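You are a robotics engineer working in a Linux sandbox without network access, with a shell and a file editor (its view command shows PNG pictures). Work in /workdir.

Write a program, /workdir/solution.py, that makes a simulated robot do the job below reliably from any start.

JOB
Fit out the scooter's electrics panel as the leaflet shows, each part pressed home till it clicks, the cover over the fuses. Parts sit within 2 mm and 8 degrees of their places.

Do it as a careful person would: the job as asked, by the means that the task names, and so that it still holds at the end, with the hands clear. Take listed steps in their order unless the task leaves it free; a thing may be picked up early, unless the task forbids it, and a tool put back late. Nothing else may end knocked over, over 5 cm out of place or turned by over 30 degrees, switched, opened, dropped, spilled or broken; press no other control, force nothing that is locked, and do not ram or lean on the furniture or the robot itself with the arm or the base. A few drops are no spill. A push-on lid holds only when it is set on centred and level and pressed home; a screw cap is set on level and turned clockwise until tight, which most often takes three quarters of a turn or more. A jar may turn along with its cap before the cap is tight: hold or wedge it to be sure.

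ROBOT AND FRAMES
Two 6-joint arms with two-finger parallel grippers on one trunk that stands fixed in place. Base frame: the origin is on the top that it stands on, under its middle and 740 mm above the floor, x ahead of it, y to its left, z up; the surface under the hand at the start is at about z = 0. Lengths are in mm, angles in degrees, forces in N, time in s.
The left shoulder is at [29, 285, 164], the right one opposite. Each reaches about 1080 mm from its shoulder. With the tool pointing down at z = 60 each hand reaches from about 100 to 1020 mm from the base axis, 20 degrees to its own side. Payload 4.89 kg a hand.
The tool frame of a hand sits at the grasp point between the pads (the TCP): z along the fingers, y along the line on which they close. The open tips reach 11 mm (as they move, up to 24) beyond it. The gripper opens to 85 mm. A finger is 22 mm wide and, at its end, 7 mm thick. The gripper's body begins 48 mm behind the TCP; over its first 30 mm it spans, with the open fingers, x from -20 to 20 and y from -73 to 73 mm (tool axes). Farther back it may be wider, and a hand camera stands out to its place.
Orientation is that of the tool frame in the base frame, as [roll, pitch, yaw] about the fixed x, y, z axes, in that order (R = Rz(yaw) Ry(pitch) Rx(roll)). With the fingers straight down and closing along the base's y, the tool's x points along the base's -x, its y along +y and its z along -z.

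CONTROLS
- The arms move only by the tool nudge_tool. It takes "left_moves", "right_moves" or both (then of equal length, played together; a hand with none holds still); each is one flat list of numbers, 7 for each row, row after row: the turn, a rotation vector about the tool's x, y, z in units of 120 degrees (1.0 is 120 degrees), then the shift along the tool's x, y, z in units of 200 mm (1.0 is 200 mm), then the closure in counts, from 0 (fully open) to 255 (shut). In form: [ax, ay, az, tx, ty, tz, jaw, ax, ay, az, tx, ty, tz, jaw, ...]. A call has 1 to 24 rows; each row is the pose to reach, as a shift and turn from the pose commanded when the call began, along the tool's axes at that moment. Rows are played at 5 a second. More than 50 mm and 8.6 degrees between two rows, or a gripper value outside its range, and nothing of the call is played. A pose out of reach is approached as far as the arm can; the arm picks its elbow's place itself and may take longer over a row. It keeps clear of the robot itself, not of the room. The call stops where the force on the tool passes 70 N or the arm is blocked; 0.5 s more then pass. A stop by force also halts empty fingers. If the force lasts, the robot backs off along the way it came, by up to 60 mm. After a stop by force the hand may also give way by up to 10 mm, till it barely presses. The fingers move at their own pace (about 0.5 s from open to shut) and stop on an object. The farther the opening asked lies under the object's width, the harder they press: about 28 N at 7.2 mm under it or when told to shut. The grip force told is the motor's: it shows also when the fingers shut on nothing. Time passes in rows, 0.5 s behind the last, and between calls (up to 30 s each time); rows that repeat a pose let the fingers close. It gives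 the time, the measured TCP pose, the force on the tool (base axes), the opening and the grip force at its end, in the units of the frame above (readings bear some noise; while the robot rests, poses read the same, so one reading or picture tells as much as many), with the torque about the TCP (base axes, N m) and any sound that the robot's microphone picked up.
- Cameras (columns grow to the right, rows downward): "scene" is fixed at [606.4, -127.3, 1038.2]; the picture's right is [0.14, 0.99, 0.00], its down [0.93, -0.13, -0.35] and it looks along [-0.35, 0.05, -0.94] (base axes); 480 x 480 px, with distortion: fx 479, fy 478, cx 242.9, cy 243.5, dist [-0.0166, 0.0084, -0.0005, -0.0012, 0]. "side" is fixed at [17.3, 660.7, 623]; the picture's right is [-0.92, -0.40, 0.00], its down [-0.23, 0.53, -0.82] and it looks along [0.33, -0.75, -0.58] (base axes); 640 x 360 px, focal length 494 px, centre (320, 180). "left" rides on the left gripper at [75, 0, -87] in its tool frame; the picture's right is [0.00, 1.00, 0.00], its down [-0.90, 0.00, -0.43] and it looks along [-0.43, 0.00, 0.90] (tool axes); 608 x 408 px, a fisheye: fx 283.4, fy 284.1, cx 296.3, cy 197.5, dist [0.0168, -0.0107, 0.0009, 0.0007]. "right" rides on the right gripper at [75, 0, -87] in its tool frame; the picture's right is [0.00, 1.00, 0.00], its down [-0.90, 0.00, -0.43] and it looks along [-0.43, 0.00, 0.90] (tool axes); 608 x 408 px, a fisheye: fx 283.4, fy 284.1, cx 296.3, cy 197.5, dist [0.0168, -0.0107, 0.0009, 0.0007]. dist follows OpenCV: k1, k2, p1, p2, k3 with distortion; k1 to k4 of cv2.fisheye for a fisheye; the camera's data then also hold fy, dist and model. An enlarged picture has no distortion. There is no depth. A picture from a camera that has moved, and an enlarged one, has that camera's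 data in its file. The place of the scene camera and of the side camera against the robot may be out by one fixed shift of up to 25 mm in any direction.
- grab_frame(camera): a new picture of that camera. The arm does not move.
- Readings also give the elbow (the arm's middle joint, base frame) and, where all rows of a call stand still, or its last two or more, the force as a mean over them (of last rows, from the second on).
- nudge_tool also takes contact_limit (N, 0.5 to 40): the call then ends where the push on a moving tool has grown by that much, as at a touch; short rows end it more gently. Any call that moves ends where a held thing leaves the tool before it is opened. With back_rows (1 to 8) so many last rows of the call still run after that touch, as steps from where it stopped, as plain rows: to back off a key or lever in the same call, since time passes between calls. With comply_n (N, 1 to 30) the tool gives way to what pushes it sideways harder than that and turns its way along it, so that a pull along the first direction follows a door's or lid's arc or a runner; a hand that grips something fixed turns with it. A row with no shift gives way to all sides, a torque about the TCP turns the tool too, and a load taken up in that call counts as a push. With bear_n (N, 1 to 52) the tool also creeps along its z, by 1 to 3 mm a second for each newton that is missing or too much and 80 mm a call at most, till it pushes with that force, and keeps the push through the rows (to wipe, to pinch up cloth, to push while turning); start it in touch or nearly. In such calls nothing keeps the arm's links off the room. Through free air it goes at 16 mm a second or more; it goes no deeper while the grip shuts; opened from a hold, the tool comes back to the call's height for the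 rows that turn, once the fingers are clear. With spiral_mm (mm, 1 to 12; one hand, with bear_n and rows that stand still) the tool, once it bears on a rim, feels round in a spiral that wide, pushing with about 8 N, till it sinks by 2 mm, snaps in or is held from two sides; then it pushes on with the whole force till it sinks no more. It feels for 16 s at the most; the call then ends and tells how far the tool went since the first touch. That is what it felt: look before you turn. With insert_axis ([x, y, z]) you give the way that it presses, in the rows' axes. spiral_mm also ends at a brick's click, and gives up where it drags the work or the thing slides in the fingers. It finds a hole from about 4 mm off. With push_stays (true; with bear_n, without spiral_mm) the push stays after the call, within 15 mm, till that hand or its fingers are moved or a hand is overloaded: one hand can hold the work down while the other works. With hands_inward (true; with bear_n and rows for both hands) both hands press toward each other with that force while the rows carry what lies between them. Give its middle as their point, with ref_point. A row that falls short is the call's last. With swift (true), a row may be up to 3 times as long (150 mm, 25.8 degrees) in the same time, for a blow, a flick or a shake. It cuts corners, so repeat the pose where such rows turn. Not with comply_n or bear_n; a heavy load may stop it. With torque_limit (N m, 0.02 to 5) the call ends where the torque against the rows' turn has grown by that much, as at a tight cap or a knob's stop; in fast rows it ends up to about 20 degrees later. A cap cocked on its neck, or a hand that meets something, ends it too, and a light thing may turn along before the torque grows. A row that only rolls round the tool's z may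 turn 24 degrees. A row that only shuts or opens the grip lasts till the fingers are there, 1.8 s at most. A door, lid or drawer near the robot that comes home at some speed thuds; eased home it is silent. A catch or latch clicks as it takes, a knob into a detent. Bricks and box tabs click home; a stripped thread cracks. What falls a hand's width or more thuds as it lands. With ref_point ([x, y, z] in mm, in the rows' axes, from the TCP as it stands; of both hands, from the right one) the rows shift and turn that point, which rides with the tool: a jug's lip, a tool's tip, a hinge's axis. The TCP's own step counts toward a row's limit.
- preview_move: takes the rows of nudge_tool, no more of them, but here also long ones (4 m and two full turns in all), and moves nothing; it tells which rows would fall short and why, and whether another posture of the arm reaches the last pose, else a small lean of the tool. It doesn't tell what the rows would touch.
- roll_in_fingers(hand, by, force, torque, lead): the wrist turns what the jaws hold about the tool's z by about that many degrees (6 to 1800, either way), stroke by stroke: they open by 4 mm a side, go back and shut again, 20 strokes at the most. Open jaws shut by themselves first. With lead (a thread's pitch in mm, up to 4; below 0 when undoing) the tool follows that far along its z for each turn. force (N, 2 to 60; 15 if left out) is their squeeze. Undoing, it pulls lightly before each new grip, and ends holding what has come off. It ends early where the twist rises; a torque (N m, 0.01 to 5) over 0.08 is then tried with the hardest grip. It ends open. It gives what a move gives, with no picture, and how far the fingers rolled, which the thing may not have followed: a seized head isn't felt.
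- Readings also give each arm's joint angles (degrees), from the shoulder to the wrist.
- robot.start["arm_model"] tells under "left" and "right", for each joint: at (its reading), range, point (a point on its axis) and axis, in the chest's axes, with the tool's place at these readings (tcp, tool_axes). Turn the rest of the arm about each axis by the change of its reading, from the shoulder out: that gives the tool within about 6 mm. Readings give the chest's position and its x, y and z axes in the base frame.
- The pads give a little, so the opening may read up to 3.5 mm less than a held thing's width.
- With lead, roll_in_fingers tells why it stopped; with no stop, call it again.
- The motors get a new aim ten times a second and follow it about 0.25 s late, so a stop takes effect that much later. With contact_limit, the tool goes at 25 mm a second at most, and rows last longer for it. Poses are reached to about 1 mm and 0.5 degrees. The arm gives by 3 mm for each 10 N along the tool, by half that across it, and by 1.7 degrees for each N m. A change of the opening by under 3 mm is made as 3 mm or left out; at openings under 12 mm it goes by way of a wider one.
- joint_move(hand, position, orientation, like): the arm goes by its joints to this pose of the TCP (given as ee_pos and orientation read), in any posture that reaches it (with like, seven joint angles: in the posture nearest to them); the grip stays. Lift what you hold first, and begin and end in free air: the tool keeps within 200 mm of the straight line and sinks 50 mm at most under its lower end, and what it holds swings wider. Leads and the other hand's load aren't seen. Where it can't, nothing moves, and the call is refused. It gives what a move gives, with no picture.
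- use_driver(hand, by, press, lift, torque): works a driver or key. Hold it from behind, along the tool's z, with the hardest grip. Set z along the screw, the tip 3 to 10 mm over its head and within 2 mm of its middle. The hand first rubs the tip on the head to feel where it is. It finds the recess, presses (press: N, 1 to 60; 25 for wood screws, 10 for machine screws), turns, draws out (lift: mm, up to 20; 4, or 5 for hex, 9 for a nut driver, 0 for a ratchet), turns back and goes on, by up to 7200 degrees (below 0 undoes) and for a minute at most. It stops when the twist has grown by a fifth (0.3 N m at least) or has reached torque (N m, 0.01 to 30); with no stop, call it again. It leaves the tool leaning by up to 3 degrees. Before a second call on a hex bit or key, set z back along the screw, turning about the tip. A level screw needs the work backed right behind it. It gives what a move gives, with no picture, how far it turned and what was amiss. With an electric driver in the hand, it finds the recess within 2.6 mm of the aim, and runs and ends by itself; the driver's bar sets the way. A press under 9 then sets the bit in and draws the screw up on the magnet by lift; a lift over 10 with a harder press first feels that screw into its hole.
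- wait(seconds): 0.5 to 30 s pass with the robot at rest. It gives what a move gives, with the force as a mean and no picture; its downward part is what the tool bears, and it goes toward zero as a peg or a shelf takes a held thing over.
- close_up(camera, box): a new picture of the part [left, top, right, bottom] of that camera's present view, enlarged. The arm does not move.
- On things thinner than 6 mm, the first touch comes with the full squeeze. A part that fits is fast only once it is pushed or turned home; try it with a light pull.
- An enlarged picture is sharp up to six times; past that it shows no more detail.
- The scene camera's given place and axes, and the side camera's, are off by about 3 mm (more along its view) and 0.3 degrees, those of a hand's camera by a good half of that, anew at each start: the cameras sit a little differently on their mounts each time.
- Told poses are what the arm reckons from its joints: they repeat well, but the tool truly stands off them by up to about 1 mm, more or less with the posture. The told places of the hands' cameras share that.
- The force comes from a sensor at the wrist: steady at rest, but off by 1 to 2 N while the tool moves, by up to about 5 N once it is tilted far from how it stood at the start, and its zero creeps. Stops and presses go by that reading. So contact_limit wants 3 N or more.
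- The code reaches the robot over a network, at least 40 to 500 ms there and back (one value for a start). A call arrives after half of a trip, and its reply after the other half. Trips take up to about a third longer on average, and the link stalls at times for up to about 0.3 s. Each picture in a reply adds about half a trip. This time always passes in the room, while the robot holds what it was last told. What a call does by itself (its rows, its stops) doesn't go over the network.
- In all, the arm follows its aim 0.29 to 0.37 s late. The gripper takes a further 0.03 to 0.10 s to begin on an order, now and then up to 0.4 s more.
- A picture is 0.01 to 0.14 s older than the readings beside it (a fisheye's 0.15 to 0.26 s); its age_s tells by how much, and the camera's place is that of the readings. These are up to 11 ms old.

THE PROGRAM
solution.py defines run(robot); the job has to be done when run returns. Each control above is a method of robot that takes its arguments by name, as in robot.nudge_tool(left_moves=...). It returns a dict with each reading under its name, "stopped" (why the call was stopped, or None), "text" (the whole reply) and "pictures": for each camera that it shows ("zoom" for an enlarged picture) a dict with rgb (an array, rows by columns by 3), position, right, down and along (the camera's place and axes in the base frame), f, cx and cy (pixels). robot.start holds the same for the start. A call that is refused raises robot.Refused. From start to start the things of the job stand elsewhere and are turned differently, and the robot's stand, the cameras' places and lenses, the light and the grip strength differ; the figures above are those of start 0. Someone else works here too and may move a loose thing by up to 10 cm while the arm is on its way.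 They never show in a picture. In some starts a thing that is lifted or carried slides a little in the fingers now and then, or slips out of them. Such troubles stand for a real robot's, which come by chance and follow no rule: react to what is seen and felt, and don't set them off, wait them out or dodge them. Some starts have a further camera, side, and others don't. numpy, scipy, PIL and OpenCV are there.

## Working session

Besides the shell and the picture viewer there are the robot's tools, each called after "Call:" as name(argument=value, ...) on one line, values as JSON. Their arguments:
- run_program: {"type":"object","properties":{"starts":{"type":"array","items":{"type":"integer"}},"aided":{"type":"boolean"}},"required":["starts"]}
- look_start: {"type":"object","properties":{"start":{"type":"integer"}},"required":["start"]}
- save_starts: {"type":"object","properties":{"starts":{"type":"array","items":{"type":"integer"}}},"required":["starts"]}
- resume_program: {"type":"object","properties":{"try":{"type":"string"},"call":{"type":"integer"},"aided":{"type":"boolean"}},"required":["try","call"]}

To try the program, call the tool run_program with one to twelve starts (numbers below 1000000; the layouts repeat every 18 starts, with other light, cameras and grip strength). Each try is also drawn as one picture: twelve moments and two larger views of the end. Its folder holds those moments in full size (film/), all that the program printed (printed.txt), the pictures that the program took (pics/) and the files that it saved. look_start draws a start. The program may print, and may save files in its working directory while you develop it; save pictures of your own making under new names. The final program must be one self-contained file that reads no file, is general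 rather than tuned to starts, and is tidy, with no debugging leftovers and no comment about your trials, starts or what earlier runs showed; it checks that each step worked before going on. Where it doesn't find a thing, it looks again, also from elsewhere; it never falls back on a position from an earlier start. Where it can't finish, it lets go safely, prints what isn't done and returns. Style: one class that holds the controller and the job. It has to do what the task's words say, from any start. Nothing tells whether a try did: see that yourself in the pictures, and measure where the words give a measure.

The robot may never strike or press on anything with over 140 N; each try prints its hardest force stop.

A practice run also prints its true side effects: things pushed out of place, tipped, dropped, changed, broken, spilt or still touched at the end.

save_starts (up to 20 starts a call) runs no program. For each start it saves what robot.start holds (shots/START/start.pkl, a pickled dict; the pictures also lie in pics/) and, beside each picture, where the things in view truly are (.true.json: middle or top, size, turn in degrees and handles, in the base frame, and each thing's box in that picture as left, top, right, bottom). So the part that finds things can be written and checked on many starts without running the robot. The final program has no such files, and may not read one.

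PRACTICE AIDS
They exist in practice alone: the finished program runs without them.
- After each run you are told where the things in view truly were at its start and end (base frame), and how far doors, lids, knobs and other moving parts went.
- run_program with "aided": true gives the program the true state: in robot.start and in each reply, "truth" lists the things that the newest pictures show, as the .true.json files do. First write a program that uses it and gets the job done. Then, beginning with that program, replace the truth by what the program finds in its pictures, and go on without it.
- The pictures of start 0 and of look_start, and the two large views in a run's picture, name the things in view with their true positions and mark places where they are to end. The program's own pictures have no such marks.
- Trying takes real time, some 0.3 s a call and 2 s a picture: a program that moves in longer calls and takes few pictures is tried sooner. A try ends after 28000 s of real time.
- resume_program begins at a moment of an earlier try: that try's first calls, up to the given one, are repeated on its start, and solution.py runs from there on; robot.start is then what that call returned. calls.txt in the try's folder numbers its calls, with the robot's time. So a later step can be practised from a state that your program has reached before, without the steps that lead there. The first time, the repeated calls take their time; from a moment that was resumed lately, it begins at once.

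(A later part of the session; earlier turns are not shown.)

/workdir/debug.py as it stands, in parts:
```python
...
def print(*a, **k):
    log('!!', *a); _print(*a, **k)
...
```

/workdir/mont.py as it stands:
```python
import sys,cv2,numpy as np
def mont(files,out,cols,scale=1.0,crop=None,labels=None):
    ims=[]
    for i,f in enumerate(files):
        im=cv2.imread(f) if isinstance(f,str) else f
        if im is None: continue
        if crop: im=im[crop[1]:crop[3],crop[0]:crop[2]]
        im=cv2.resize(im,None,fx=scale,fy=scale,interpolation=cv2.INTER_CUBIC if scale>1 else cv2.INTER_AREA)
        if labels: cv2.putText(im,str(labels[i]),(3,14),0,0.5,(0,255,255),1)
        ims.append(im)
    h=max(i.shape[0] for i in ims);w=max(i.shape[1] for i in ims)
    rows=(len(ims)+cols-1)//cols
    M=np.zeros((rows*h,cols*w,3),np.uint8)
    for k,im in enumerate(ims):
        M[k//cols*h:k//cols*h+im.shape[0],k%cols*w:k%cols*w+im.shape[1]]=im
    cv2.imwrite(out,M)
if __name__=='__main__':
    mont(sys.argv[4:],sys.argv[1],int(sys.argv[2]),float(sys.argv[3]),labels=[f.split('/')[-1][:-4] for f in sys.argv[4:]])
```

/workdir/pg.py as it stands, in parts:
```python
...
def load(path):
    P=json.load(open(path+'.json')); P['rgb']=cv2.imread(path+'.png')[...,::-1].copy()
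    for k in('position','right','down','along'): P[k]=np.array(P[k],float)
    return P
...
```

Call:
run_program(starts=[516,517,518,519,520,521,522,523,524,525,526,527])

```text
start 516: the program ran to its end; ended at 1150 s after 653 calls; force stops 0; side effects: none; picture: runs/032_start516/film.png
truly, at the start (base frame, mm): starter relay middle [185.0, 222.0, 14.0], turned 95.0 degrees; lamp relay middle [269.0, 214.0, 14.0], turned 162.0 degrees; flasher relay middle [233.0, -55.0, 15.0], turned -84.0 degrees; ignition unit middle [487.0, -97.0, 15.0], turned 7.0 degrees; voltage regulator middle [454.0, -176.0, 16.0], turned -60.0 degrees; diode pack middle [318.0, 316.0, 8.0], turned -34.0 degrees; orange fuse middle [341.0, -192.0, 3.0], turned -24.0 degrees; red fuse middle [215.0, 104.0, 3.0], turned -14.0 degrees; blue fuse middle [492.0, 72.0, 3.0], turned 21.0 degrees; yellow fuse middle [203.0, 41.0, 3.0], turned -21.0 degrees; green fuse middle [191.0, -326.0, 3.0], turned -159.0 degrees; fuse cover middle [589.0, 387.0, 12.0], turned 89.0 degrees; leaflet middle [641.0, 67.0, 133.0], turned -91.0 degrees; fuse block middle [290.0, -240.0, 6.0], turned -90.0 degrees
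truly, at the end (base frame, mm): starter relay middle [405.0, 125.0, 42.0], turned 90.0 degrees; lamp relay middle [405.0, 70.0, 42.0], turned 180.0 degrees; flasher relay middle [405.0, 15.0, 44.0], turned -179.0 degrees; ignition unit middle [405.0, -55.0, 39.0], turned 90.0 degrees; voltage regulator middle [330.0, -62.0, 40.0], turned -90.0 degrees; diode pack middle [325.0, -5.0, 38.0], turned 90.0 degrees; orange fuse middle [325.0, 125.0, 33.0], turned 90.0 degrees; red fuse middle [325.0, 101.0, 33.0], turned 90.0 degrees; blue fuse middle [325.0, 77.0, 33.0], turned 91.0 degrees; yellow fuse middle [325.0, 53.0, 33.0], turned 90.0 degrees; fuse cover middle [325.0, 77.0, 36.0], turned -90.0 degrees
yellow fuse: it has left the fingers
blue fuse: it is not where it was
blue fuse: it has left the fingers
orange fuse: it has left the fingers

start 517: the program ran to its end; ended at 1349 s after 751 calls; force stops 0; side effects: none; picture: runs/032_start517/film.png
truly, at the start (base frame, mm): starter relay middle [356.0, 271.0, 14.0], turned -139.0 degrees; lamp relay middle [218.0, 94.0, 14.0], turned 89.0 degrees; flasher relay middle [420.0, 67.0, 15.0], turned 127.0 degrees; ignition unit middle [497.0, -244.0, 15.0], turned 165.0 degrees; voltage regulator middle [346.0, -150.0, 16.0], turned 49.0 degrees; diode pack middle [275.0, 337.0, 8.0], turned 77.0 degrees; orange fuse middle [136.0, -23.0, 3.0], turned 1.0 degrees; red fuse middle [194.0, -55.0, 3.0], turned -178.0 degrees; blue fuse middle [164.0, -141.0, 3.0], turned -83.0 degrees; yellow fuse middle [180.0, -235.0, 3.0], turned 132.0 degrees; green fuse middle [431.0, -345.0, 3.0], turned -100.0 degrees; fuse cover middle [60.0, 119.0, 12.0], turned -14.0 degrees; leaflet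 middle [588.0, 55.0, 133.0], turned -91.0 degrees; fuse block middle [240.0, -240.0, 6.0], turned -90.0 degrees
truly, at the end (base frame, mm): starter relay middle [355.0, 125.0, 42.0], turned 90.0 degrees; lamp relay middle [355.0, 70.0, 42.0], turned -180.0 degrees; flasher relay middle [355.0, 15.0, 44.0], turned 178.0 degrees; ignition unit middle [355.0, -55.0, 39.0], turned 90.0 degrees; voltage regulator middle [280.0, -62.0, 40.0], turned 90.0 degrees; diode pack middle [275.0, -5.0, 38.0], turned -90.0 degrees; orange fuse middle [275.0, 125.0, 33.0], turned 89.0 degrees; red fuse middle [275.0, 101.0, 33.0], turned 89.0 degrees; blue fuse middle [275.0, 77.0, 33.0], turned 90.0 degrees; yellow fuse middle [275.0, 53.0, 33.0], turned 90.0 degrees; green fuse middle [275.0, 29.0, 33.0], turned 91.0 degrees; fuse cover middle [275.0, 77.0, 36.0], turned 90.0 degrees
starter relay: it does not click home
voltage regulator: it is not where it was

start 518: the program ran to its end; ended at 1252 s after 684 calls; force stops 0; side effects: none; picture: runs/032_start518/film.png
truly, at the start (base frame, mm): starter relay middle [221.0, 32.0, 14.0], turned 132.0 degrees; lamp relay middle [458.0, 78.0, 14.0], turned 145.0 degrees; flasher relay middle [252.0, 95.0, 15.0], turned -107.0 degrees; ignition unit middle [183.0, -359.0, 15.0], turned 125.0 degrees; voltage regulator middle [383.0, -335.0, 16.0], turned -89.0 degrees; diode pack middle [166.0, 317.0, 8.0], turned 124.0 degrees; orange fuse middle [481.0, -194.0, 3.0], turned 9.0 degrees; red fuse middle [449.0, -334.0, 3.0], turned -130.0 degrees; blue fuse middle [498.0, -33.0, 3.0], turned -171.0 degrees; yellow fuse middle [493.0, -144.0, 3.0], turned 41.0 degrees; green fuse middle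 [380.0, -233.0, 3.0], turned 92.0 degrees; fuse cover middle [350.0, 309.0, 12.0], turned 99.0 degrees; leaflet middle [659.0, 47.0, 133.0], turned -85.0 degrees; fuse block middle [290.0, -240.0, 6.0], turned -90.0 degrees
truly, at the end (base frame, mm): starter relay middle [405.0, 125.0, 42.0], turned -90.0 degrees; lamp relay middle [405.0, 70.0, 42.0], turned -90.0 degrees; flasher relay middle [405.0, 15.0, 44.0], turned -90.0 degrees; ignition unit middle [405.0, -55.0, 39.0], turned 90.0 degrees; voltage regulator middle [330.0, -62.0, 40.0], turned -90.0 degrees; diode pack middle [325.0, -5.0, 38.0], turned -90.0 degrees; orange fuse middle [325.0, 125.0, 33.0], turned 90.0 degrees; red fuse middle [325.0, 101.0, 33.0], turned 89.0 degrees; blue fuse middle [325.0, 77.0, 33.0], turned -89.0 degrees; yellow fuse middle [325.0, 53.0, 33.0], turned 90.0 degrees; green fuse middle [325.0, 29.0, 33.0], turned 90.0 degrees; fuse cover middle [325.0, 77.0, 36.0], turned 90.0 degrees
flasher relay: it has shifted in the fingers
blue fuse: the fingers did not shut on it
blue fuse: it has left the fingers

start 519: the program ran to its end; ended at 1181 s after 596 calls; force stops 0; side effects: none; picture: runs/032_start519/film.png
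truly, at the start (base frame, mm): starter relay middle [114.0, 268.0, 14.0], turned 32.0 degrees; lamp relay middle [215.0, 280.0, 14.0], turned 177.0 degrees; flasher relay middle [262.0, 45.0, 15.0], turned -30.0 degrees; ignition unit middle [426.0, -382.0, 15.0], turned 118.0 degrees; voltage regulator middle [349.0, -473.0, 16.0], turned -148.0 degrees; diode pack middle [511.0, 54.0, 8.0], turned -10.0 degrees; orange fuse middle [137.0, -237.0, 3.0], turned -2.0 degrees; red fuse middle [492.0, -179.0, 3.0], turned 147.0 degrees; blue fuse middle [247.0, -203.0, 3.0], turned -129.0 degrees; yellow fuse middle [448.0, -150.0, 3.0], turned 173.0 degrees; green fuse middle [479.0, -230.0, 3.0], turned -146.0 degrees; fuse cover middle [349.0, 171.0, 12.0], turned 145.0 degrees; leaflet middle [654.0, 38.0, 133.0], turned -88.0 degrees
truly, at the end (base frame, mm): starter relay middle [405.0, 25.0, 42.0], turned 0.0 degrees; lamp relay middle [405.0, -30.0, 42.0], turned 0.0 degrees; flasher relay middle [405.0, -85.0, 44.0], turned -92.0 degrees; ignition unit middle [405.0, -155.0, 39.0], turned -90.0 degrees; voltage regulator middle [330.0, -162.0, 40.0], turned 90.0 degrees; diode pack middle [325.0, -105.0, 38.0], turned 89.0 degrees; red fuse middle [325.0, 1.0, 33.0], turned 89.0 degrees; blue fuse middle [325.0, -23.0, 34.0], turned 91.0 degrees; yellow fuse middle [325.0, -47.0, 34.0], turned 89.0 degrees; green fuse middle [325.0, -71.0, 33.0], turned 90.0 degrees; fuse cover middle [325.0, -23.0, 36.0], turned 90.0 degrees
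diode pack: the fingers did not shut on it

start 520: the program ran to its end; ended at 1103 s after 597 calls; force stops 0; side effects: none; picture: runs/032_start520/film.png
truly, at the start (base frame, mm): starter relay middle [196.0, 216.0, 14.0], turned 163.0 degrees; lamp relay middle [297.0, 393.0, 14.0], turned -124.0 degrees; flasher relay middle [399.0, 453.0, 15.0], turned -174.0 degrees; ignition unit middle [132.0, 8.0, 15.0], turned -165.0 degrees; voltage regulator middle [488.0, 22.0, 16.0], turned -73.0 degrees; diode pack middle [254.0, 206.0, 8.0], turned 2.0 degrees; orange fuse middle [506.0, -61.0, 3.0], turned -34.0 degrees; red fuse middle [369.0, -137.0, 3.0], turned -161.0 degrees; blue fuse middle [469.0, -290.0, 3.0], turned 72.0 degrees; yellow fuse middle [127.0, -121.0, 3.0], turned -129.0 degrees; green fuse middle [357.0, -210.0, 3.0], turned 15.0 degrees; fuse cover middle [621.0, 441.0, 12.0], turned 2.0 degrees; leaflet middle [647.0, 134.0, 133.0], turned -88.0 degrees; fuse block middle [290.0, -140.0, 6.0], turned -90.0 degrees
truly, at the end (base frame, mm): starter relay middle [405.0, 225.0, 42.0], turned 90.0 degrees; lamp relay middle [405.0, 170.0, 42.0], turned -90.0 degrees; flasher relay middle [405.0, 115.0, 44.0], turned -91.0 degrees; ignition unit middle [405.0, 45.0, 39.0], turned 90.0 degrees; voltage regulator middle [330.0, 38.0, 40.0], turned 90.0 degrees; diode pack middle [325.0, 95.0, 38.0], turned 90.0 degrees; orange fuse middle [325.0, 225.0, 33.0], turned 90.0 degrees; fuse cover middle [325.0, 177.0, 36.0], turned 90.0 degrees
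lamp relay: it is not where it was

start 521: the program ran to its end; ended at 1336 s after 794 calls; force stops 0; side effects: none; picture: runs/032_start521/film.png
truly, at the start (base frame, mm): starter relay middle [237.0, -34.0, 14.0], turned 174.0 degrees; lamp relay middle [366.0, 209.0, 14.0], turned -173.0 degrees; flasher relay middle [376.0, 266.0, 15.0], turned 17.0 degrees; ignition unit middle [402.0, -317.0, 15.0], turned -159.0 degrees; voltage regulator middle [105.0, -286.0, 16.0], turned 166.0 degrees; diode pack middle [452.0, 196.0, 8.0], turned -55.0 degrees; orange fuse middle [358.0, -408.0, 3.0], turned -116.0 degrees; red fuse middle [380.0, -258.0, 3.0], turned 129.0 degrees; blue fuse middle [423.0, -402.0, 3.0], turned -147.0 degrees; yellow fuse middle [198.0, -187.0, 3.0], turned -172.0 degrees; green fuse middle [189.0, -357.0, 3.0], turned -61.0 degrees; fuse cover middle [119.0, 197.0, 12.0], turned 88.0 degrees; leaflet middle [593.0, -85.0, 133.0], turned -97.0 degrees; fuse block middle [290.0, -340.0, 6.0], turned -90.0 degrees
truly, at the end (base frame, mm): starter relay middle [405.0, 25.0, 42.0], turned -90.0 degrees; lamp relay middle [405.0, -30.0, 42.0], turned -90.0 degrees; flasher relay middle [405.0, -85.0, 44.0], turned -90.0 degrees; ignition unit middle [405.0, -155.0, 39.0], turned -90.0 degrees; voltage regulator middle [330.0, -162.0, 40.0], turned 90.0 degrees; diode pack middle [325.0, -105.0, 38.0], turned 90.0 degrees; orange fuse middle [325.0, 25.0, 33.0], turned 90.0 degrees; red fuse middle [325.0, 1.0, 33.0], turned 90.0 degrees; blue fuse middle [325.0, -23.0, 33.0], turned 90.0 degrees; yellow fuse middle [325.0, -47.0, 33.0], turned 90.0 degrees; green fuse middle [325.0, -71.0, 33.0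], turned 90.0 degrees; fuse cover middle [325.0, -23.0, 36.0], turned 90.0 degrees
starter relay: it does not click home
starter relay: it is not where it was
lamp relay: it is not where it was

start 522: the program ran to its end; ended at 1088 s after 564 calls; force stops 0; side effects: none; picture: runs/032_start522/film.png
truly, at the start (base frame, mm): starter relay middle [548.0, 263.0, 14.0], turned -173.0 degrees; lamp relay middle [157.0, -13.0, 14.0], turned 180.0 degrees; flasher relay middle [249.0, 48.0, 15.0], turned 55.0 degrees; ignition unit middle [231.0, -32.0, 15.0], turned 177.0 degrees; voltage regulator middle [396.0, -449.0, 16.0], turned -93.0 degrees; diode pack middle [398.0, 154.0, 8.0], turned -88.0 degrees; orange fuse middle [496.0, -111.0, 3.0], turned 55.0 degrees; red fuse middle [365.0, -276.0, 3.0], turned 134.0 degrees; blue fuse middle [277.0, -494.0, 3.0], turned 93.0 degrees; yellow fuse middle [200.0, -376.0, 3.0], turned 4.0 degrees; green fuse middle [206.0, -272.0, 3.0], turned -154.0 degrees; fuse cover middle [440.0, 220.0, 12.0], turned 167.0 degrees; leaflet middle [636.0, -119.0, 133.0], turned -89.0 degrees; fuse block middle [290.0, -340.0, 6.0], turned -90.0 degrees
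truly, at the end (base frame, mm): starter relay middle [405.0, 25.0, 42.0], turned -90.0 degrees; lamp relay middle [405.0, -30.0, 42.0], turned -90.0 degrees; flasher relay middle [405.0, -85.0, 44.0], turned -90.0 degrees; ignition unit middle [405.0, -155.0, 39.0], turned -90.0 degrees; voltage regulator middle [330.0, -162.0, 40.0], turned 90.0 degrees; diode pack middle [325.0, -105.0, 38.0], turned 90.0 degrees; orange fuse middle [325.0, 25.0, 33.0], turned 90.0 degrees; fuse cover middle [325.0, -23.0, 36.0], turned -90.0 degrees
starter relay: it is not where it was

start 523: the program ran to its end; ended at 1065 s after 611 calls; force stops 0; side effects: none; picture: runs/032_start523/film.png
truly, at the start (base frame, mm): starter relay middle [392.0, 184.0, 14.0], turned -174.0 degrees; lamp relay middle [518.0, -30.0, 14.0], turned 115.0 degrees; flasher relay middle [305.0, 218.0, 15.0], turned 18.0 degrees; ignition unit middle [571.0, -422.0, 15.0], turned -109.0 degrees; voltage regulator middle [486.0, -131.0, 16.0], turned 58.0 degrees; diode pack middle [332.0, 138.0, 8.0], turned 61.0 degrees; orange fuse middle [388.0, -275.0, 3.0], turned -146.0 degrees; red fuse middle [474.0, -257.0, 3.0], turned -55.0 degrees; blue fuse middle [194.0, -301.0, 3.0], turned -13.0 degrees; yellow fuse middle [458.0, -302.0, 3.0], turned 54.0 degrees; green fuse middle [409.0, -487.0, 3.0], turned 161.0 degrees; fuse cover middle [500.0, 203.0, 12.0], turned -120.0 degrees; leaflet middle [668.0, 7.0, 133.0], turned -92.0 degrees; fuse block middle [290.0, -340.0, 6.0], turned -90.0 degrees
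truly, at the end (base frame, mm): starter relay middle [405.0, 25.0, 42.0], turned 90.0 degrees; lamp relay middle [405.0, -30.0, 42.0], turned 180.0 degrees; flasher relay middle [405.0, -85.0, 44.0], turned -179.0 degrees; ignition unit middle [405.0, -155.0, 39.0], turned -90.0 degrees; voltage regulator middle [330.0, -162.0, 40.0], turned 90.0 degrees; diode pack middle [325.0, -105.0, 38.0], turned 90.0 degrees; orange fuse middle [325.0, 25.0, 33.0], turned 91.0 degrees; red fuse middle [325.0, 1.0, 34.0], turned 90.0 degrees; blue fuse middle [325.0, -23.0, 33.0], turned 90.0 degrees; yellow fuse middle [325.0, -47.0, 33.0], turned 89.0 degrees; fuse cover middle [325.0, -23.0, 36.0], turned -90.0 degrees

start 524: the program ran to its end; ended at 1328 s after 704 calls; force stops 0; side effects: none; picture: runs/032_start524/film.png
truly, at the start (base frame, mm): starter relay middle [504.0, 233.0, 14.0], turned -5.0 degrees; lamp relay middle [438.0, 449.0, 14.0], turned 92.0 degrees; flasher relay middle [222.0, 332.0, 15.0], turned -135.0 degrees; ignition unit middle [500.0, 79.0, 15.0], turned 159.0 degrees; voltage regulator middle [416.0, -105.0, 16.0], turned -87.0 degrees; diode pack middle [443.0, 345.0, 8.0], turned 102.0 degrees; orange fuse middle [474.0, -230.0, 3.0], turned -42.0 degrees; red fuse middle [418.0, -215.0, 3.0], turned 92.0 degrees; blue fuse middle [134.0, -99.0, 3.0], turned 116.0 degrees; yellow fuse middle [204.0, -13.0, 3.0], turned -4.0 degrees; green fuse middle [518.0, 14.0, 3.0], turned -112.0 degrees; fuse cover middle [543.0, 377.0, 12.0], turned 178.0 degrees; leaflet middle [663.0, 110.0, 133.0], turned -94.0 degrees; fuse block middle [290.0, -140.0, 6.0], turned -90.0 degrees
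truly, at the end (base frame, mm): starter relay middle [405.0, 225.0, 42.0], turned -90.0 degrees; lamp relay middle [405.0, 170.0, 42.0], turned -90.0 degrees; flasher relay middle [405.0, 115.0, 44.0], turned -88.0 degrees; ignition unit middle [405.0, 45.0, 39.0], turned -90.0 degrees; voltage regulator middle [330.0, 38.0, 40.0], turned -90.0 degrees; diode pack middle [325.0, 95.0, 38.0], turned 90.0 degrees; blue fuse middle [325.0, 177.0, 33.0], turned 91.0 degrees; yellow fuse middle [325.0, 153.0, 33.0], turned 90.0 degrees; fuse cover middle [325.0, 177.0, 36.0], turned -90.0 degrees
blue fuse: the right arm did not get through

start 525: the program ran to its end; ended at 1921 s after 1112 calls; force stops 0; side effects: yellow fuse on the floor; picture: runs/032_start525/film.png
truly, at the start (base frame, mm): starter relay middle [287.0, 334.0, 14.0], turned -5.0 degrees; lamp relay middle [117.0, 182.0, 14.0], turned -54.0 degrees; flasher relay middle [193.0, 305.0, 15.0], turned 11.0 degrees; ignition unit middle [387.0, -95.0, 15.0], turned -56.0 degrees; voltage regulator middle [439.0, -203.0, 16.0], turned 139.0 degrees; diode pack middle [134.0, 318.0, 8.0], turned -156.0 degrees; orange fuse middle [154.0, 9.0, 3.0], turned -79.0 degrees; red fuse middle [184.0, 121.0, 3.0], turned 128.0 degrees; blue fuse middle [92.0, -13.0, 3.0], turned 39.0 degrees; yellow fuse middle [344.0, -230.0, 3.0], turned -68.0 degrees; green fuse middle [445.0, 40.0, 3.0], turned 145.0 degrees; fuse cover middle [497.0, 360.0, 12.0], turned -159.0 degrees; leaflet middle [619.0, 66.0, 133.0], turned -89.0 degrees; fuse block middle [240.0, -140.0, 6.0], turned -90.0 degrees
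truly, at the end (base frame, mm): starter relay middle [355.0, 225.0, 42.0], turned 90.0 degrees; lamp relay middle [355.0, 170.0, 42.0], turned 180.0 degrees; flasher relay middle [355.0, 115.0, 45.0], turned -92.0 degrees; ignition unit middle [355.0, 45.0, 39.0], turned 91.0 degrees; voltage regulator middle [280.0, 38.0, 40.0], turned 90.0 degrees; diode pack middle [274.0, 95.0, 39.0], turned 90.0 degrees; orange fuse middle [275.0, 225.0, 34.0], turned 90.0 degrees; red fuse middle [275.0, 201.0, 34.0], turned 90.0 degrees; blue fuse middle [275.0, 177.0, 35.0], turned -90.0 degrees; yellow fuse middle [-913.0, -453.0, -737.0], turned 121.0 degrees; green fuse middle [275.0, 129.0, 34.0], turned 91.0 degrees; fuse cover middle [497.0, 360.0, 12.0], turned -159.0 degrees
starter relay: it is not where it was
starter relay: it does not click home
lamp relay: it does not click home
yellow fuse: it has left the fingers
yellow fuse: it is not to be seen
yellow fuse: it is not to be seen
yellow fuse: it is not to be seen
yellow fuse: it is not to be seen
Not done: the yellow fuse is not fitted.
Not done: the fuse cover is not fitted.

start 526: the program ran to its end; ended at 1147 s after 649 calls; force stops 0; side effects: none; picture: runs/032_start526/film.png
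truly, at the start (base frame, mm): starter relay middle [392.0, 267.0, 14.0], turned -158.0 degrees; lamp relay middle [139.0, 290.0, 14.0], turned 161.0 degrees; flasher relay middle [469.0, 215.0, 15.0], turned -80.0 degrees; ignition unit middle [338.0, -253.0, 15.0], turned -95.0 degrees; voltage regulator middle [177.0, -84.0, 16.0], turned 115.0 degrees; diode pack middle [168.0, 63.0, 8.0], turned -122.0 degrees; orange fuse middle [107.0, 124.0, 3.0], turned 43.0 degrees; red fuse middle [493.0, -247.0, 3.0], turned 22.0 degrees; blue fuse middle [499.0, -329.0, 3.0], turned 120.0 degrees; yellow fuse middle [465.0, -12.0, 3.0], turned -28.0 degrees; green fuse middle [96.0, -241.0, 3.0], turned 151.0 degrees; fuse cover middle [451.0, 369.0, 12.0], turned 125.0 degrees; leaflet middle [615.0, 139.0, 133.0], turned -91.0 degrees; fuse block middle [240.0, -240.0, 6.0], turned -90.0 degrees
truly, at the end (base frame, mm): starter relay middle [355.0, 125.0, 42.0], turned 90.0 degrees; lamp relay middle [355.0, 70.0, 42.0], turned 180.0 degrees; flasher relay middle [355.0, 15.0, 44.0], turned -87.0 degrees; ignition unit middle [355.0, -55.0, 39.0], turned -90.0 degrees; voltage regulator middle [280.0, -62.0, 40.0], turned 90.0 degrees; diode pack middle [275.0, -5.0, 38.0], turned 90.0 degrees; red fuse middle [275.0, 101.0, 33.0], turned 91.0 degrees; yellow fuse middle [275.0, 53.0, 33.0], turned 90.0 degrees; fuse cover middle [275.0, 77.0, 36.0], turned -90.0 degrees

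start 527: the program ran to its end; ended at 1268 s after 667 calls; force stops 0; side effects: none; picture: runs/032_start527/film.png
truly, at the start (base frame, mm): starter relay middle [161.0, 1.0, 14.0], turned -16.0 degrees; lamp relay middle [114.0, 215.0, 14.0], turned -135.0 degrees; flasher relay middle [437.0, 479.0, 15.0], turned 142.0 degrees; ignition unit middle [339.0, -141.0, 15.0], turned 138.0 degrees; voltage regulator middle [353.0, -271.0, 16.0], turned -161.0 degrees; diode pack middle [333.0, 300.0, 8.0], turned -102.0 degrees; orange fuse middle [415.0, -289.0, 3.0], turned -127.0 degrees; red fuse middle [80.0, -66.0, 3.0], turned 125.0 degrees; blue fuse middle [435.0, -236.0, 3.0], turned 96.0 degrees; yellow fuse middle [177.0, -255.0, 3.0], turned -6.0 degrees; green fuse middle [153.0, 81.0, 3.0], turned 139.0 degrees; fuse cover middle [452.0, 107.0, 12.0], turned -62.0 degrees; leaflet middle [615.0, -28.0, 133.0], turned -92.0 degrees
truly, at the end (base frame, mm): starter relay middle [355.0, 175.0, 42.0], turned -90.0 degrees; lamp relay middle [355.0, 120.0, 42.0], turned 0.0 degrees; flasher relay middle [355.0, 65.0, 44.0], turned 179.0 degrees; ignition unit middle [355.0, -5.0, 39.0], turned -90.0 degrees; voltage regulator middle [280.0, -12.0, 40.0], turned 90.0 degrees; diode pack middle [275.0, 45.0, 38.0], turned -90.0 degrees; orange fuse middle [275.0, 175.0, 33.0], turned 90.0 degrees; red fuse middle [275.0, 151.0, 33.0], turned 90.0 degrees; yellow fuse middle [275.0, 103.0, 33.0], turned 91.0 degrees; green fuse middle [275.0, 79.0, 33.0], turned 90.0 degrees; fuse cover middle [275.0, 127.0, 36.0], turned 90.0 degrees
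starter relay: it is not where it was
yellow fuse: it has left the fingers
```

```bash
cd /workdir && ls runs/032_start525 runs/032_start525/film; ls runs/032_start525/pics | wc -l; grep -n "close_up\|grab_frame" runs/032_start525/calls.txt | awk '{print NR": "$0}' | sed -n 60,130p | paste -sd' ' | fold -w 200; head -c 700 runs/032_start525/pics/080_*.json
```

```text
runs/032_start525:
calls.txt
film
film.png
pics
printed.txt
solution.py

runs/032_start525/film:
00_0s.png
01_53s.png
02_121s.png
03_197s.png
04_306s.png
05_477s.png
06_656s.png
07_859s.png
08_1064s.png
09_1321s.png
10_1632s.png
11_1921s.png
526
60: 242:242 361.4 s close_up 61: 256:256 386.3 s close_up 62: 263:263 398.5 s close_up 63: 266:266 407.4 s close_up 64: 274:274 417.6 s close_up 65: 276:276 419.7 s close_up 66: 277:277 420.0 s close_
up 67: 286:286 432.8 s close_up 68: 289:289 436.8 s close_up 69: 292:292 445.1 s close_up 70: 298:298 452.9 s close_up 71: 300:300 459.6 s close_up 72: 307:307 471.0 s close_up 73: 310:310 477.4 s clo
se_up 74: 318:318 487.5 s close_up 75: 321:321 495.8 s close_up 76: 322:322 496.0 s close_up 77: 334:334 511.6 s close_up 78: 335:335 511.9 s close_up 79: 347:347 527.6 s close_up 80: 348:348 527.8 s 
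close_up 81: 359:359 542.3 s close_up 82: 360:360 542.5 s close_up 83: 370:370 555.9 s close_up 84: 371:371 556.2 s close_up 85: 383:383 571.9 s close_up 86: 384:384 572.1 s close_up 87: 396:396 587.8
 s close_up 88: 397:397 588.1 s close_up 89: 407:407 601.5 s close_up 90: 408:408 601.7 s close_up 91: 420:420 617.4 s close_up 92: 421:421 617.6 s close_up 93: 434:434 635.0 s close_up 94: 435:435 63
5.2 s close_up 95: 447:447 651.1 s close_up 96: 448:448 651.3 s close_up 97: 460:460 667.0 s close_up 98: 461:461 667.3 s close_up 99: 474:474 685.0 s close_up 100: 475:475 685.3 s close_up 101: 490:4
90 711.5 s close_up 102: 497:497 723.6 s close_up 103: 501:501 733.2 s close_up 104: 508:508 742.4 s close_up 105: 510:510 747.1 s close_up 106: 511:511 747.4 s close_up 107: 522:522 762.6 s close_up 
108: 525:525 766.4 s close_up 109: 528:528 778.0 s close_up 110: 536:536 788.2 s close_up 111: 539:539 799.3 s close_up 112: 546:546 810.3 s close_up 113: 549:549 819.7 s close_up 114: 555:555 827.6 s
 close_up 115: 557:557 833.6 s close_up 116: 558:558 834.1 s close_up 117: 568:568 847.3 s close_up 118: 571:571 854.6 s close_up 119: 574:574 862.5 s close_up 120: 582:582 872.9 s close_up 121: 584:5
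84 876.4 s close_up 122: 585:585 877.2 s close_up 123: 597:597 894.0 s close_up 124: 600:600 898.1 s close_up 125: 603:603 903.6 s close_up 126: 611:611 913.8 s close_up 127: 614:614 920.8 s close_up 
128: 615:615 921.1 s close_up 129: 627:627 938.3 s close_up 130: 631:631 946.9 s grab_framehead: cannot open 'runs/032_start525/pics/080_*.json' for reading: No such file or directory
```

View /workdir/runs/032_start525/film.png

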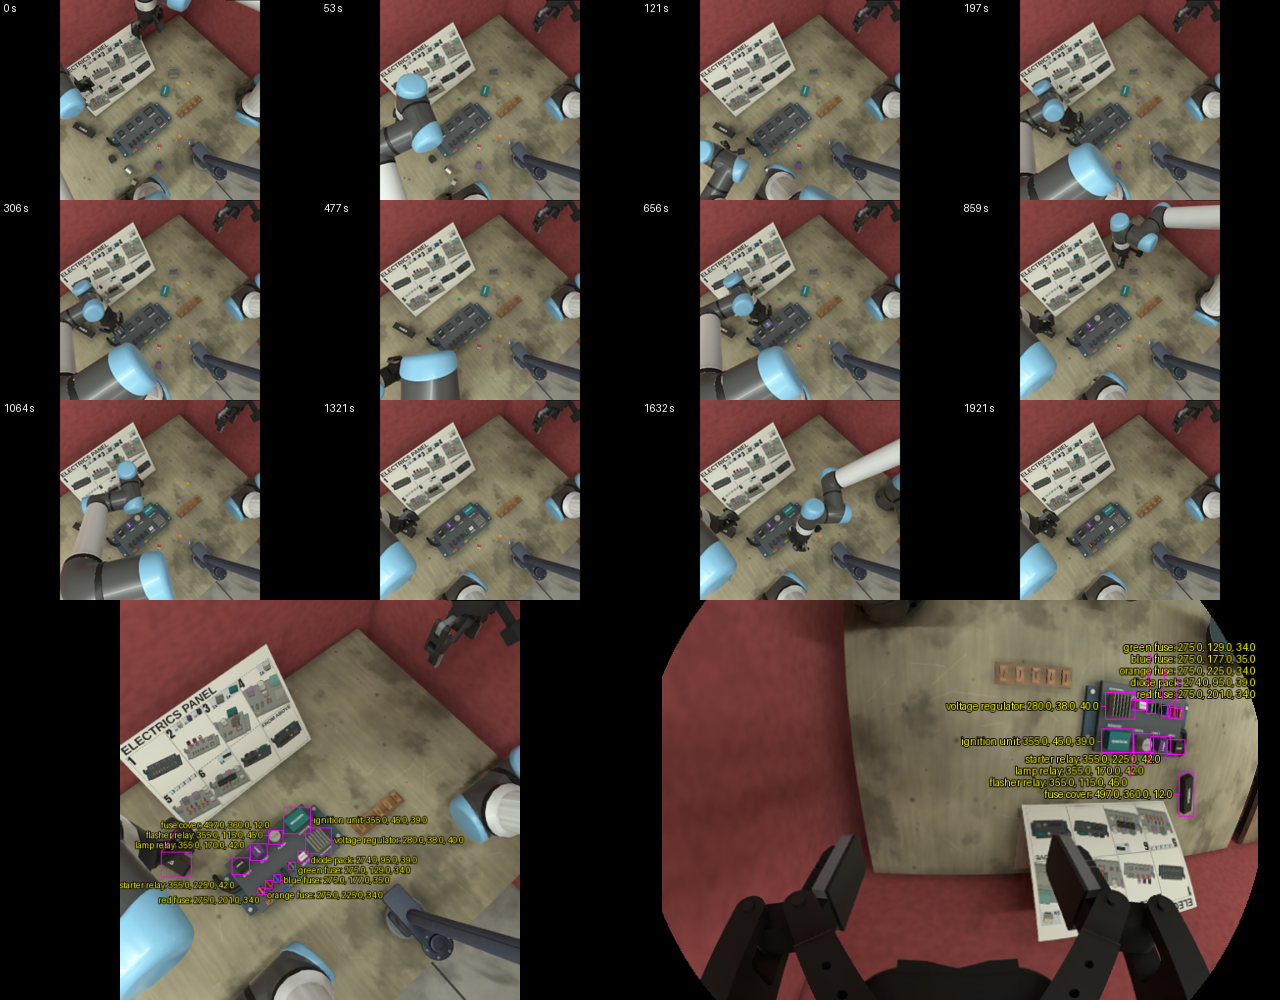

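```bash
cd /workdir && ls runs/032_start525/pics | head -8; python - <<'E'
import json,glob,numpy as np
fs=sorted(glob.glob('runs/032_start525/pics/*.json'))
calls=[l.split() for l in open('runs/032_start525/calls.txt') if 'close_up' in l or 'grab_frame' in l]
fs=[f for f in fs if not f.split('/')[-1].startswith('000')]
print(len(fs),len(calls))
for f,c in list(zip(fs,calls))[128:175]:
    j=json.load(open(f)); print(f.split('/')[-1],c[0],c[1],np.round(j['position']),np.round(j['along'],2))
E
```

```text
000_left.json
000_left.png
000_right.json
000_right.png
000_scene.json
000_scene.png
000_side.json
000_side.png
259 259
440_zoom.json 627 938.3 [350. 169. 209.] [-0.14  0.   -0.99]
451_zoom.json 631 946.9 [356. 170. 210.] [-0.13 -0.01 -0.99]
452_zoom.json 632 947.1 [356. 170. 210.] [-0.13 -0.01 -0.99]
464_zoom.json 634 950.0 [352. 172. 209.] [-0.14 -0.01 -0.99]
465_zoom.json 638 963.6 [352. 172. 209.] [-0.14 -0.01 -0.99]
479_zoom.json 646 973.9 [355. 170. 209.] [-0.14 -0.   -0.99]
480_zoom.json 649 986.4 [355. 170. 209.] [-0.14 -0.   -0.99]
492_zoom.json 656 998.5 [353. 170. 210.] [-0.14 -0.   -0.99]
493_zoom.json 659 1004.4 [353. 170. 210.] [-0.14 -0.   -0.99]
506_zoom.json 667 1014.5 [355. 171. 210.] [-0.14 -0.01 -0.99]
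507_zoom.json 670 1023.0 [355. 171. 210.] [-0.14 -0.01 -0.99]
520_zoom.json 671 1023.4 [350. 170. 209.] [-0.14 -0.   -0.99]
521_zoom.json 681 1037.8 [350. 170. 209.] [-0.14 -0.   -0.99]
537_zoom.json 684 1047.7 [451. 174. 202.] [ 0.   -0.14 -0.99]
544_zoom.json 692 1057.9 [450. 164. 224.] [-0.    0.34 -0.94]
549_zoom.json 694 1064.2 [451. 264. 167.] [ 0.01 -0.43 -0.9 ]
556_zoom.json 702 1082.7 [450. 262. 167.] [ 0.   -0.43 -0.9 ]
558_zoom.json 710 1092.8 [282. 168. 182.] [ 0.41  0.   -0.91]
559_zoom.json 713 1100.7 [282. 168. 182.] [ 0.41  0.   -0.91]
570_zoom.json 714 1100.9 [282. 170. 192.] [ 0.42 -0.   -0.91]
573_zoom.json 724 1114.5 [178. 301. 215.] [ 0.35 -0.   -0.94]
577_zoom.json 727 1123.4 [216. 190. 111.] [-0.15  0.81 -0.57]
585_zoom.json 735 1133.6 [217. 191. 112.] [-0.16  0.81 -0.57]
588_zoom.json 737 1139.9 [322. 476. 165.] [-0.   -0.43 -0.9 ]
595_zoom.json 743 1154.1 [326. 464. 206.] [-0.   -0.58 -0.81]
599_zoom.json 751 1164.6 [344. 402. 186.] [-0.33 -0.   -0.94]
605_zoom.json 753 1170.0 [345. 403. 188.] [-0.33 -0.01 -0.94]
607_zoom.json 759 1181.1 [309.  -4. 101.] [ 0.34  0.87 -0.34]
608_zoom.json 767 1191.2 [309.  -4. 101.] [ 0.34  0.87 -0.34]
618_zoom.json 773 1209.5 [308.  -2. 116.] [ 0.35  0.87 -0.35]
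621_zoom.json 775 1211.3 [ 427. -208.  215.] [ 0.3   0.17 -0.94]
625_zoom.json 777 1213.6 [ 381. -155.  165.] [ 0.33 -0.28 -0.9 ]
633_zoom.json 781 1221.6 [ 382. -155.  166.] [ 0.32 -0.28 -0.91]
635_zoom.json 784 1228.1 [280. 112. 177.] [ 0.01 -0.43 -0.9 ]
636_zoom.json 786 1230.7 [280. 112. 177.] [ 0.01 -0.43 -0.9 ]
648_zoom.json 789 1238.3 [279. 111. 187.] [ 0.   -0.42 -0.91]
651_zoom.json 791 1242.0 [393. -85. 220.] [-0.18 -0.3  -0.94]
654_zoom.json 793 1244.7 [344. -34. 165.] [ 0.25 -0.36 -0.9 ]
663_zoom.json 795 1252.2 [344. -34. 165.] [ 0.25 -0.36 -0.9 ]
666_zoom.json 798 1257.4 [355. -30. 178.] [ 0.    0.43 -0.9 ]
667_zoom.json 801 1262.9 [355. -30. 178.] [ 0.    0.43 -0.9 ]
679_zoom.json 804 1268.7 [354. -30. 186.] [ 0.    0.43 -0.9 ]
683_left.json 805 1268.9 [132. 318. 301.] [ 0.17 -0.3  -0.94]
684_zoom.json 806 1269.4 [132. 318. 301.] [ 0.17 -0.3  -0.94]
686_zoom.json 809 1276.4 [153. 286. 205.] [ 0.04 -0.08 -1.  ]
691_zoom.json 811 1279.4 [184. 209. 112.] [-0.34  0.75 -0.56]
699_zoom.json 814 1285.1 [183. 211. 113.] [-0.33  0.75 -0.57]
```

```bash
cd /workdir && sed -n 18,135p runs/031_start512/log.txt | cut -c1-190
```

```text
[34 64] PLAN starter relay ('left', 'relay', 'tilt', 15, 'camera', 'top', 'w', 36.5, 'slack', 13, 4.4) 3.5s
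[37 76] track [110.79 -19.06 14.] moved [1.67 0.19] score 0.79 edges 0.64 up [-0. 1. 0.]
[43 84] shut 36.4 26.4 F [1.1 0.3 0.]
[45 86] hold [0.12 0.87 -0.19] [-0.04 -1.46 0.06] score 0.74 share 0.72 tilt 15 camera top
[46 94]  reply stopped in row 20 (left hand): the held thing left the tool; the commanded pose is now the measured one []
[46 94] !! starter relay: it has left the fingers
[47 95] FIND starter relay
[51 99] identify True [183. 200.] 20 [('starter relay', 0.76), ('voltage regulator', 0.67)] (([170.8, 215.9, 14.]), 0.0, 1.0)
[53 103] identify True [188. 202.] 24 [('starter relay', 0.8), ('voltage regulator', 0.6)] (([170.9, 215.4, 14.]), 0.0, 1.0)
[53 103] inspected starter relay [0.52 0.14]
[53 103] PLAN starter relay ('left', 'direct', 'tilt', 45, 'camera', 'top', 'w', 28.0, 'slack', 13, 0.9) 0.4s
[56 110] track [170.72 216.53 14.] moved [1.12 0.14] score 0.77 edges 0.60 up [0. 1. -0.]
[62 119] shut 28.0 26.8 F [-0.7 0.9 -1.1]
[64 120] hold [-0.7 0.7 0.73] [-0.01 0.54 -0.02] score 0.84 share 0.64 tilt 45 camera top
[66 126] hold [-2.66 0.45 2.63] [0.01 2.57 0.03] score 0.78 share 0.68 tilt 45 camera low
[67 126] panel off [0.01 0.89 0.28] 0.06
[70 131] press to [337.43 75.38 59.4] F [0. 0.3 -0.1]
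[71 132]  [337.1 74.8 66.6] F [0.1 0.5 6.7] op 28.0
[72 134]  [336.9 74.9 66.6] F [-0.6 -2.3 20.5] op 28.0
[73 135]  [337.2 74.8 66.6] F [0.5 0.2 3.8] op 28.0
[73 135] PRESSED starter relay False
[76 137] hold [-0.35 0.22 1.13] [-0. 0.02 0.01] score 0.80 share 0.67 tilt 48 camera low
[77 137] panel off [0.18 0.58 0.39] 0.09
[80 142] press to [335.07 74.86 59.99] F [0.2 0.4 0.4]
[81 143]  [335. 74.6 66.6] F [0.9 -0.3 3.5] op 28.0
[82 145]  [334.7 74.5 66.5] F [-0.3 0.1 18.4] op 28.0
[83 146]  [334.9 74.5 66.6] F [1. -0.2 4.6] op 28.0
[83 146] PRESSED starter relay False
[86 148] hold [-0.54 -0.03 0.87] [-0. 0.29 -0.01] score 0.78 share 0.65 tilt 48 camera low
[87 148] panel off [0.25 0.5 0.14] 0.11
[90 153] press to [336.84 74.82 59.82] F [0.3 -0.2 0.5]
[91 154]  [336.6 75. 66.7] F [0.2 0. 7.4] op 28.0
[92 156]  [336.4 75. 66.6] F [-0.2 0.2 17.7] op 28.0
[93 157]  [336.5 75. 66.7] F [1.1 -0.1 7.1] op 28.0
[93 157] PRESSED starter relay False
[96 159] hold [-0.2 -0.24 0.03] [0. 0.37 -0.] score 0.82 share 0.67 tilt 49 camera low
[97 159] panel off [0.21 0.5 0.49] 0.09
[100 164] press to [335.2 76.24 59.9] F [0.4 -0.2 0.5]
[101 165]  [335.8 76.3 66.5] F [-0.1 0.1 5.7] op 28.0
[102 167]  [335.6 76.3 66.4] F [-0.3 1. 17.9] op 28.0
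[103 168]  [335.7 76.3 66.5] F [0.6 0.1 6.9] op 28.0
[103 168] PRESSED starter relay False
[106 170] hold [0.13 0.23 0.03] [0.01 0.33 -0.] score 0.80 share 0.65 tilt 49 camera low
[107 170] panel off [0.32 0.43 0.26] 0.1
[109 174] press to [335.28 73.55 59.67] F [0.7 -0.2 0.2]
[110 175]  [335.3 73.6 66.6] F [0.1 0.1 7.2] op 28.0
[111 177]  [335. 73.6 66.5] F [-0.7 1. 20.5] op 28.0
[112 178]  [335.2 74. 66.6] F [0. -2.5 6.6] op 28.0
[112 178] PRESSED starter relay False
[115 180] hold [-1.55 -0. 1.51] [-0.01 0.94 0.01] score 0.78 share 0.71 tilt 49 camera low
[116 180] panel off [0.21 0.31 0.26] 0.09
[119 185] press to [330.04 74.63 59.11] F [0. -0.6 0.8]
[120 186]  [330. 74.8 66.1] F [0.1 0.2 6.2] op 28.0
[121 188]  [329.8 74.7 66.] F [-2.7 1.7 19.2] op 28.0
[122 189]  [329.9 75. 66.1] F [0.3 -2.6 7.] op 28.0
[122 189] PRESSED starter relay False
[125 191] hold [-0.02 -0.01 -0.09] [-0.01 0.09 -0.] score 0.78 share 0.71 tilt 50 camera low
[126 191] panel off [-0.14 0.61 0.66] 0.07
[129 196] press to [335.35 74.92 59.39] F [-0.1 -0.2 0.4]
[130 198]  [335.1 75.1 66.5] F [-0.4 0.3 6.4] op 28.0
[131 199]  [334.8 75.2 66.4] F [-0.1 0.4 21.1] op 28.0
[132 200]  [335.1 75.1 66.5] F [0.6 0.1 3.5] op 28.0
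[132 200] PRESSED starter relay False
[135 202] hold [0.33 -0.05 -0.19] [-0.02 0.05 0.03] score 0.80 share 0.71 tilt 50 camera low
[136 202] panel off [-0.53 0.63 0.38] 0.0
[139 207] press to [331.22 76.18 59.22] F [0. 0. 0.6]
[140 208]  [330.5 75.5 69.3] F [-0.3 0.2 14.8] op 28.0
[141 210]  [330.7 75.5 69.4] F [1.1 -0.1 3.5] op 28.0
[141 210] PRESSED starter relay False
[144 212] hold [3.13 -0.03 2.15] [0.02 -0.1 -0.02] score 0.82 share 0.68 tilt 50 camera low
[145 212] panel off [0.32 0.31 0.4] 0.04
[148 216] press to [335.18 73.49 63.06] F [0.4 -0.7 0.3]
[149 218]  [335.2 73.1 69.6] F [0.6 0.2 3.6] op 28.0
[150 219]  [334.9 73.1 69.5] F [0.4 0.9 16.4] op 28.0
[151 220]  [335. 73.1 69.5] F [0.7 0.1 7.5] op 28.0
[151 220] PRESSED starter relay False
[154 223] hold [-1.1 0.21 0.97] [-0.06 1.08 0.07] score 0.77 share 0.67 tilt 50 camera low
[155 223] panel off [0.12 0.57 0.45] 0.08
[158 227] press to [330.38 73.59 62.44] F [-0.1 0. 0.3]
[159 229]  [330.3 74. 69.1] F [0.3 0.4 6.3] op 28.0
[160 230]  [329.9 73.9 68.9] F [-0.6 0.2 17.7] op 28.0
[161 232]  [330.2 73.9 69.] F [0.7 -0.2 7.] op 28.0
[161 232] PRESSED starter relay False
[164 234] hold [-0.33 0.12 0.45] [-0.04 0.28 0.04] score 0.75 share 0.79 tilt 51 camera low
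[165 234] panel off [-0.05 0.59 0.54] 0.09
[168 238] press to [332.37 75.91 62.43] F [0.8 -0.8 0.8]
[169 240]  [331.5 76. 69.] F [0.5 0.6 7.1] op 28.0
[170 241]  [331.2 76.1 68.9] F [-0.4 -1.7 17.9] op 28.0
[171 243]  [331.4 76. 68.9] F [0.9 0.4 7.] op 28.0
[171 243] PRESSED starter relay False
[174 245] hold [-0.33 -0.03 0.1] [0. -0.17 -0.01] score 0.74 share 0.77 tilt 51 camera low
[175 245] panel off [-0.21 0.57 0.67] 0.04
[178 249] press to [326.44 74.69 62.43] F [0.7 -0.6 1.5]
[179 251]  [326.2 75.3 68.5] F [-0.2 -0.6 5.9] op 28.0
[180 252]  [325.8 75.2 68.3] F [-0.8 0.2 17.8] op 28.0
[181 254]  [325.4 75.2 68.3] F [-0.2 1.3 25.9] op 28.0
[182 255]  [325.8 75.2 68.6] F [1.1 -0.4 9.9] op 28.0
[182 255] PRESSED starter relay False
[185 258] hold [-0.32 -0. 0.61] [-0. 0.06 0.01] score 0.76 share 0.77 tilt 51 camera low
[186 258] panel off [-0.01 0.6 0.6] 0.09
[189 262] press to [334.27 74.74 62.47] F [-0.3 -0.1 1.1]
[190 264]  [333.6 74.7 69.4] F [-0.1 0.4 7.6] op 28.0
[191 265]  [333.3 74.7 69.4] F [-0.2 0.7 17.9] op 28.0
[192 266]  [333.5 74.7 69.4] F [0.5 0.2 7.1] op 28.0
[192 266] PRESSED starter relay False
[194 269] !! starter relay: it does not click home
[197 282] hold [0.14 -0.33 -0.61] [0.01 -0.16 -0.01] score 0.68 share 0.69 tilt 51 camera low
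[199 287]  reply stopped in row 11 (left hand): the force on the tool changed by as much as was asked; the commanded pose now lies on the row's line, as far along as the tool got []
[201 290] laid starter relay [250. 225. 0.]
[204 294] identify True [250. 225.] 24 [('starter relay', 0.9), ('voltage regulator', 0.54)] (([256.7, 230.9, -0.]), 1.0, 1.0)
[204 294] inspected starter relay [8.93 90.12]
[204 294] PLAN starter relay ('left', 'direct', 'tilt', 0, 'camera', 'low', 'w', 28.0, 'slack', 13, 0.1) 0.8s
[207 304] track [258.19 230.63 -0.] moved [1.49 1.3] score 0.43 edges 0.59 up [-0. -0. 1.]
[213 313] shut 28.4 26.9 F [0.4 -0.3 1.4]
[215 314] hold [-1.27 0.15 1.74] [0.06 -0.47 -0.08] score 0.80 share 0.50 tilt 0 camera low
[217 319] hold [-0.94 0.02 -0.19] [0.04 -0.37 -0.05] score 0.79 share 0.50 tilt 0 camera top
[218 319] panel off [-2.27 -0.28 -0.89] 0.02
[221 324] press to [355.73 75.54 60.29] F [0.6 -0.4 0.4]
```

```bash
cd /workdir && python - <<'E'
import json,glob,numpy as np
fs=sorted(glob.glob('runs/032_start525/pics/*.json'),key=lambda f:int(f.split('/')[-1].split('_')[0]))
T={int(l.split()[0]):l.split()[1] for l in open('runs/032_start525/calls.txt')}
for f in fs:
    n=int(f.split('/')[-1].split('_')[0])
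    if 720<n<800:
        j=json.load(open(f)); print(f.split('/')[-1],T.get(n),np.round(j['position']),np.round(j['along'],2))
print([ (k,T[k]) for k in range(755,778)])
E
ls runs/031_start512/d0[4-9]* runs/031_start512/d19* runs/031_start512/d20* | paste -sd' '; python mont.py v/m.png 4 0.8 runs/031_start512/d053* runs/031_start512/d056* runs/031_start512/d064* runs/031_start512/d066* runs/031_start512/d067* runs/031_start512/d076* runs/031_start512/d144* runs/031_start512/d185* runs/031_start512/d197* runs/031_start512/d204* runs/031_start512/d215* runs/031_start512/d217*
```

```text
721_zoom.json 1111.1 [325. 407. 187.] [ 0.    0.08 -1.  ]
724_zoom.json 1114.5 [142.  93.  67.] [ 1.    0.01 -0.06]
725_zoom.json 1120.2 [142.  93.  67.] [ 1.    0.01 -0.06]
735_zoom.json 1133.6 [138.  95.  78.] [ 1.   -0.   -0.06]
738_zoom.json 1141.1 [385.  82. 158.] [ 0.35 -0.25 -0.9 ]
746_zoom.json 1158.9 [388.  81. 158.] [ 0.36 -0.25 -0.9 ]
749_zoom.json 1163.2 [450. 126. 159.] [ 0.   -0.43 -0.9 ]
757_zoom.json 1177.2 [450.  -8. 176.] [ 0.    0.56 -0.83]
765_zoom.json 1189.8 [450.  -8. 176.] [-0.    0.57 -0.82]
768_zoom.json 1196.8 [274. 257. 129.] [ 0.01 -0.82 -0.57]
769_zoom.json 1199.5 [274. 257. 129.] [ 0.01 -0.82 -0.57]
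779_zoom.json 1219.0 [273. 257. 141.] [ 0.01 -0.82 -0.57]
783_zoom.json 1228.0 [ 320. -173.  177.] [ 0.21 -0.53 -0.82]
791_zoom.json 1242.0 [ 320. -173.  175.] [ 0.22 -0.53 -0.82]
793_zoom.json 1244.7 [ 379. -149.  176.] [-0.29 -0.49 -0.82]
799_zoom.json 1260.0 [ 313. -265.  158.] [ 0.21  0.37 -0.91]
[(755, '1174.3'), (756, '1175.8'), (757, '1177.2'), (758, '1181.0'), (759, '1181.1'), (760, '1182.3'), (761, '1184.7'), (762, '1185.9'), (763, '1187.1'), (764, '1188.2'), (765, '1189.8'), (766, '1191.2'), (767, '1191.2'), (768, '1196.8'), (769, '1199.5'), (770, '1205.0'), (771, '1206.8'), (772, '1209.4'), (773, '1209.5'), (774, '1211.3'), (775, '1211.3'), (776, '1213.5'), (777, '1213.6')]
runs/031_start512/d045_hold_starter_relay.jpg runs/031_start512/d051_id_starter_relay.jpg runs/031_start512/d053_id_starter_relay.jpg runs/031_start512/d056_at_starter_relay.jpg runs/031_start512/d064_hold_starter_relay.jpg runs/031_start512/d066_hold_starter_relay.jpg runs/031_start512/d067_panel_starter_relay.jpg runs/031_start512/d076_hold_starter_relay.jpg runs/031_start512/d077_panel_starter_relay.jpg runs/031_start512/d086_hold_starter_relay.jpg runs/031_start512/d087_panel_starter_relay.jpg runs/031_start512/d096_hold_starter_relay.jpg runs/031_start512/d097_panel_starter_relay.jpg runs/031_start512/d197_hold_starter_relay.jpg runs/031_start512/d204_id_starter_relay.jpg runs/031_start512/d207_at_starter_relay.jpg
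```

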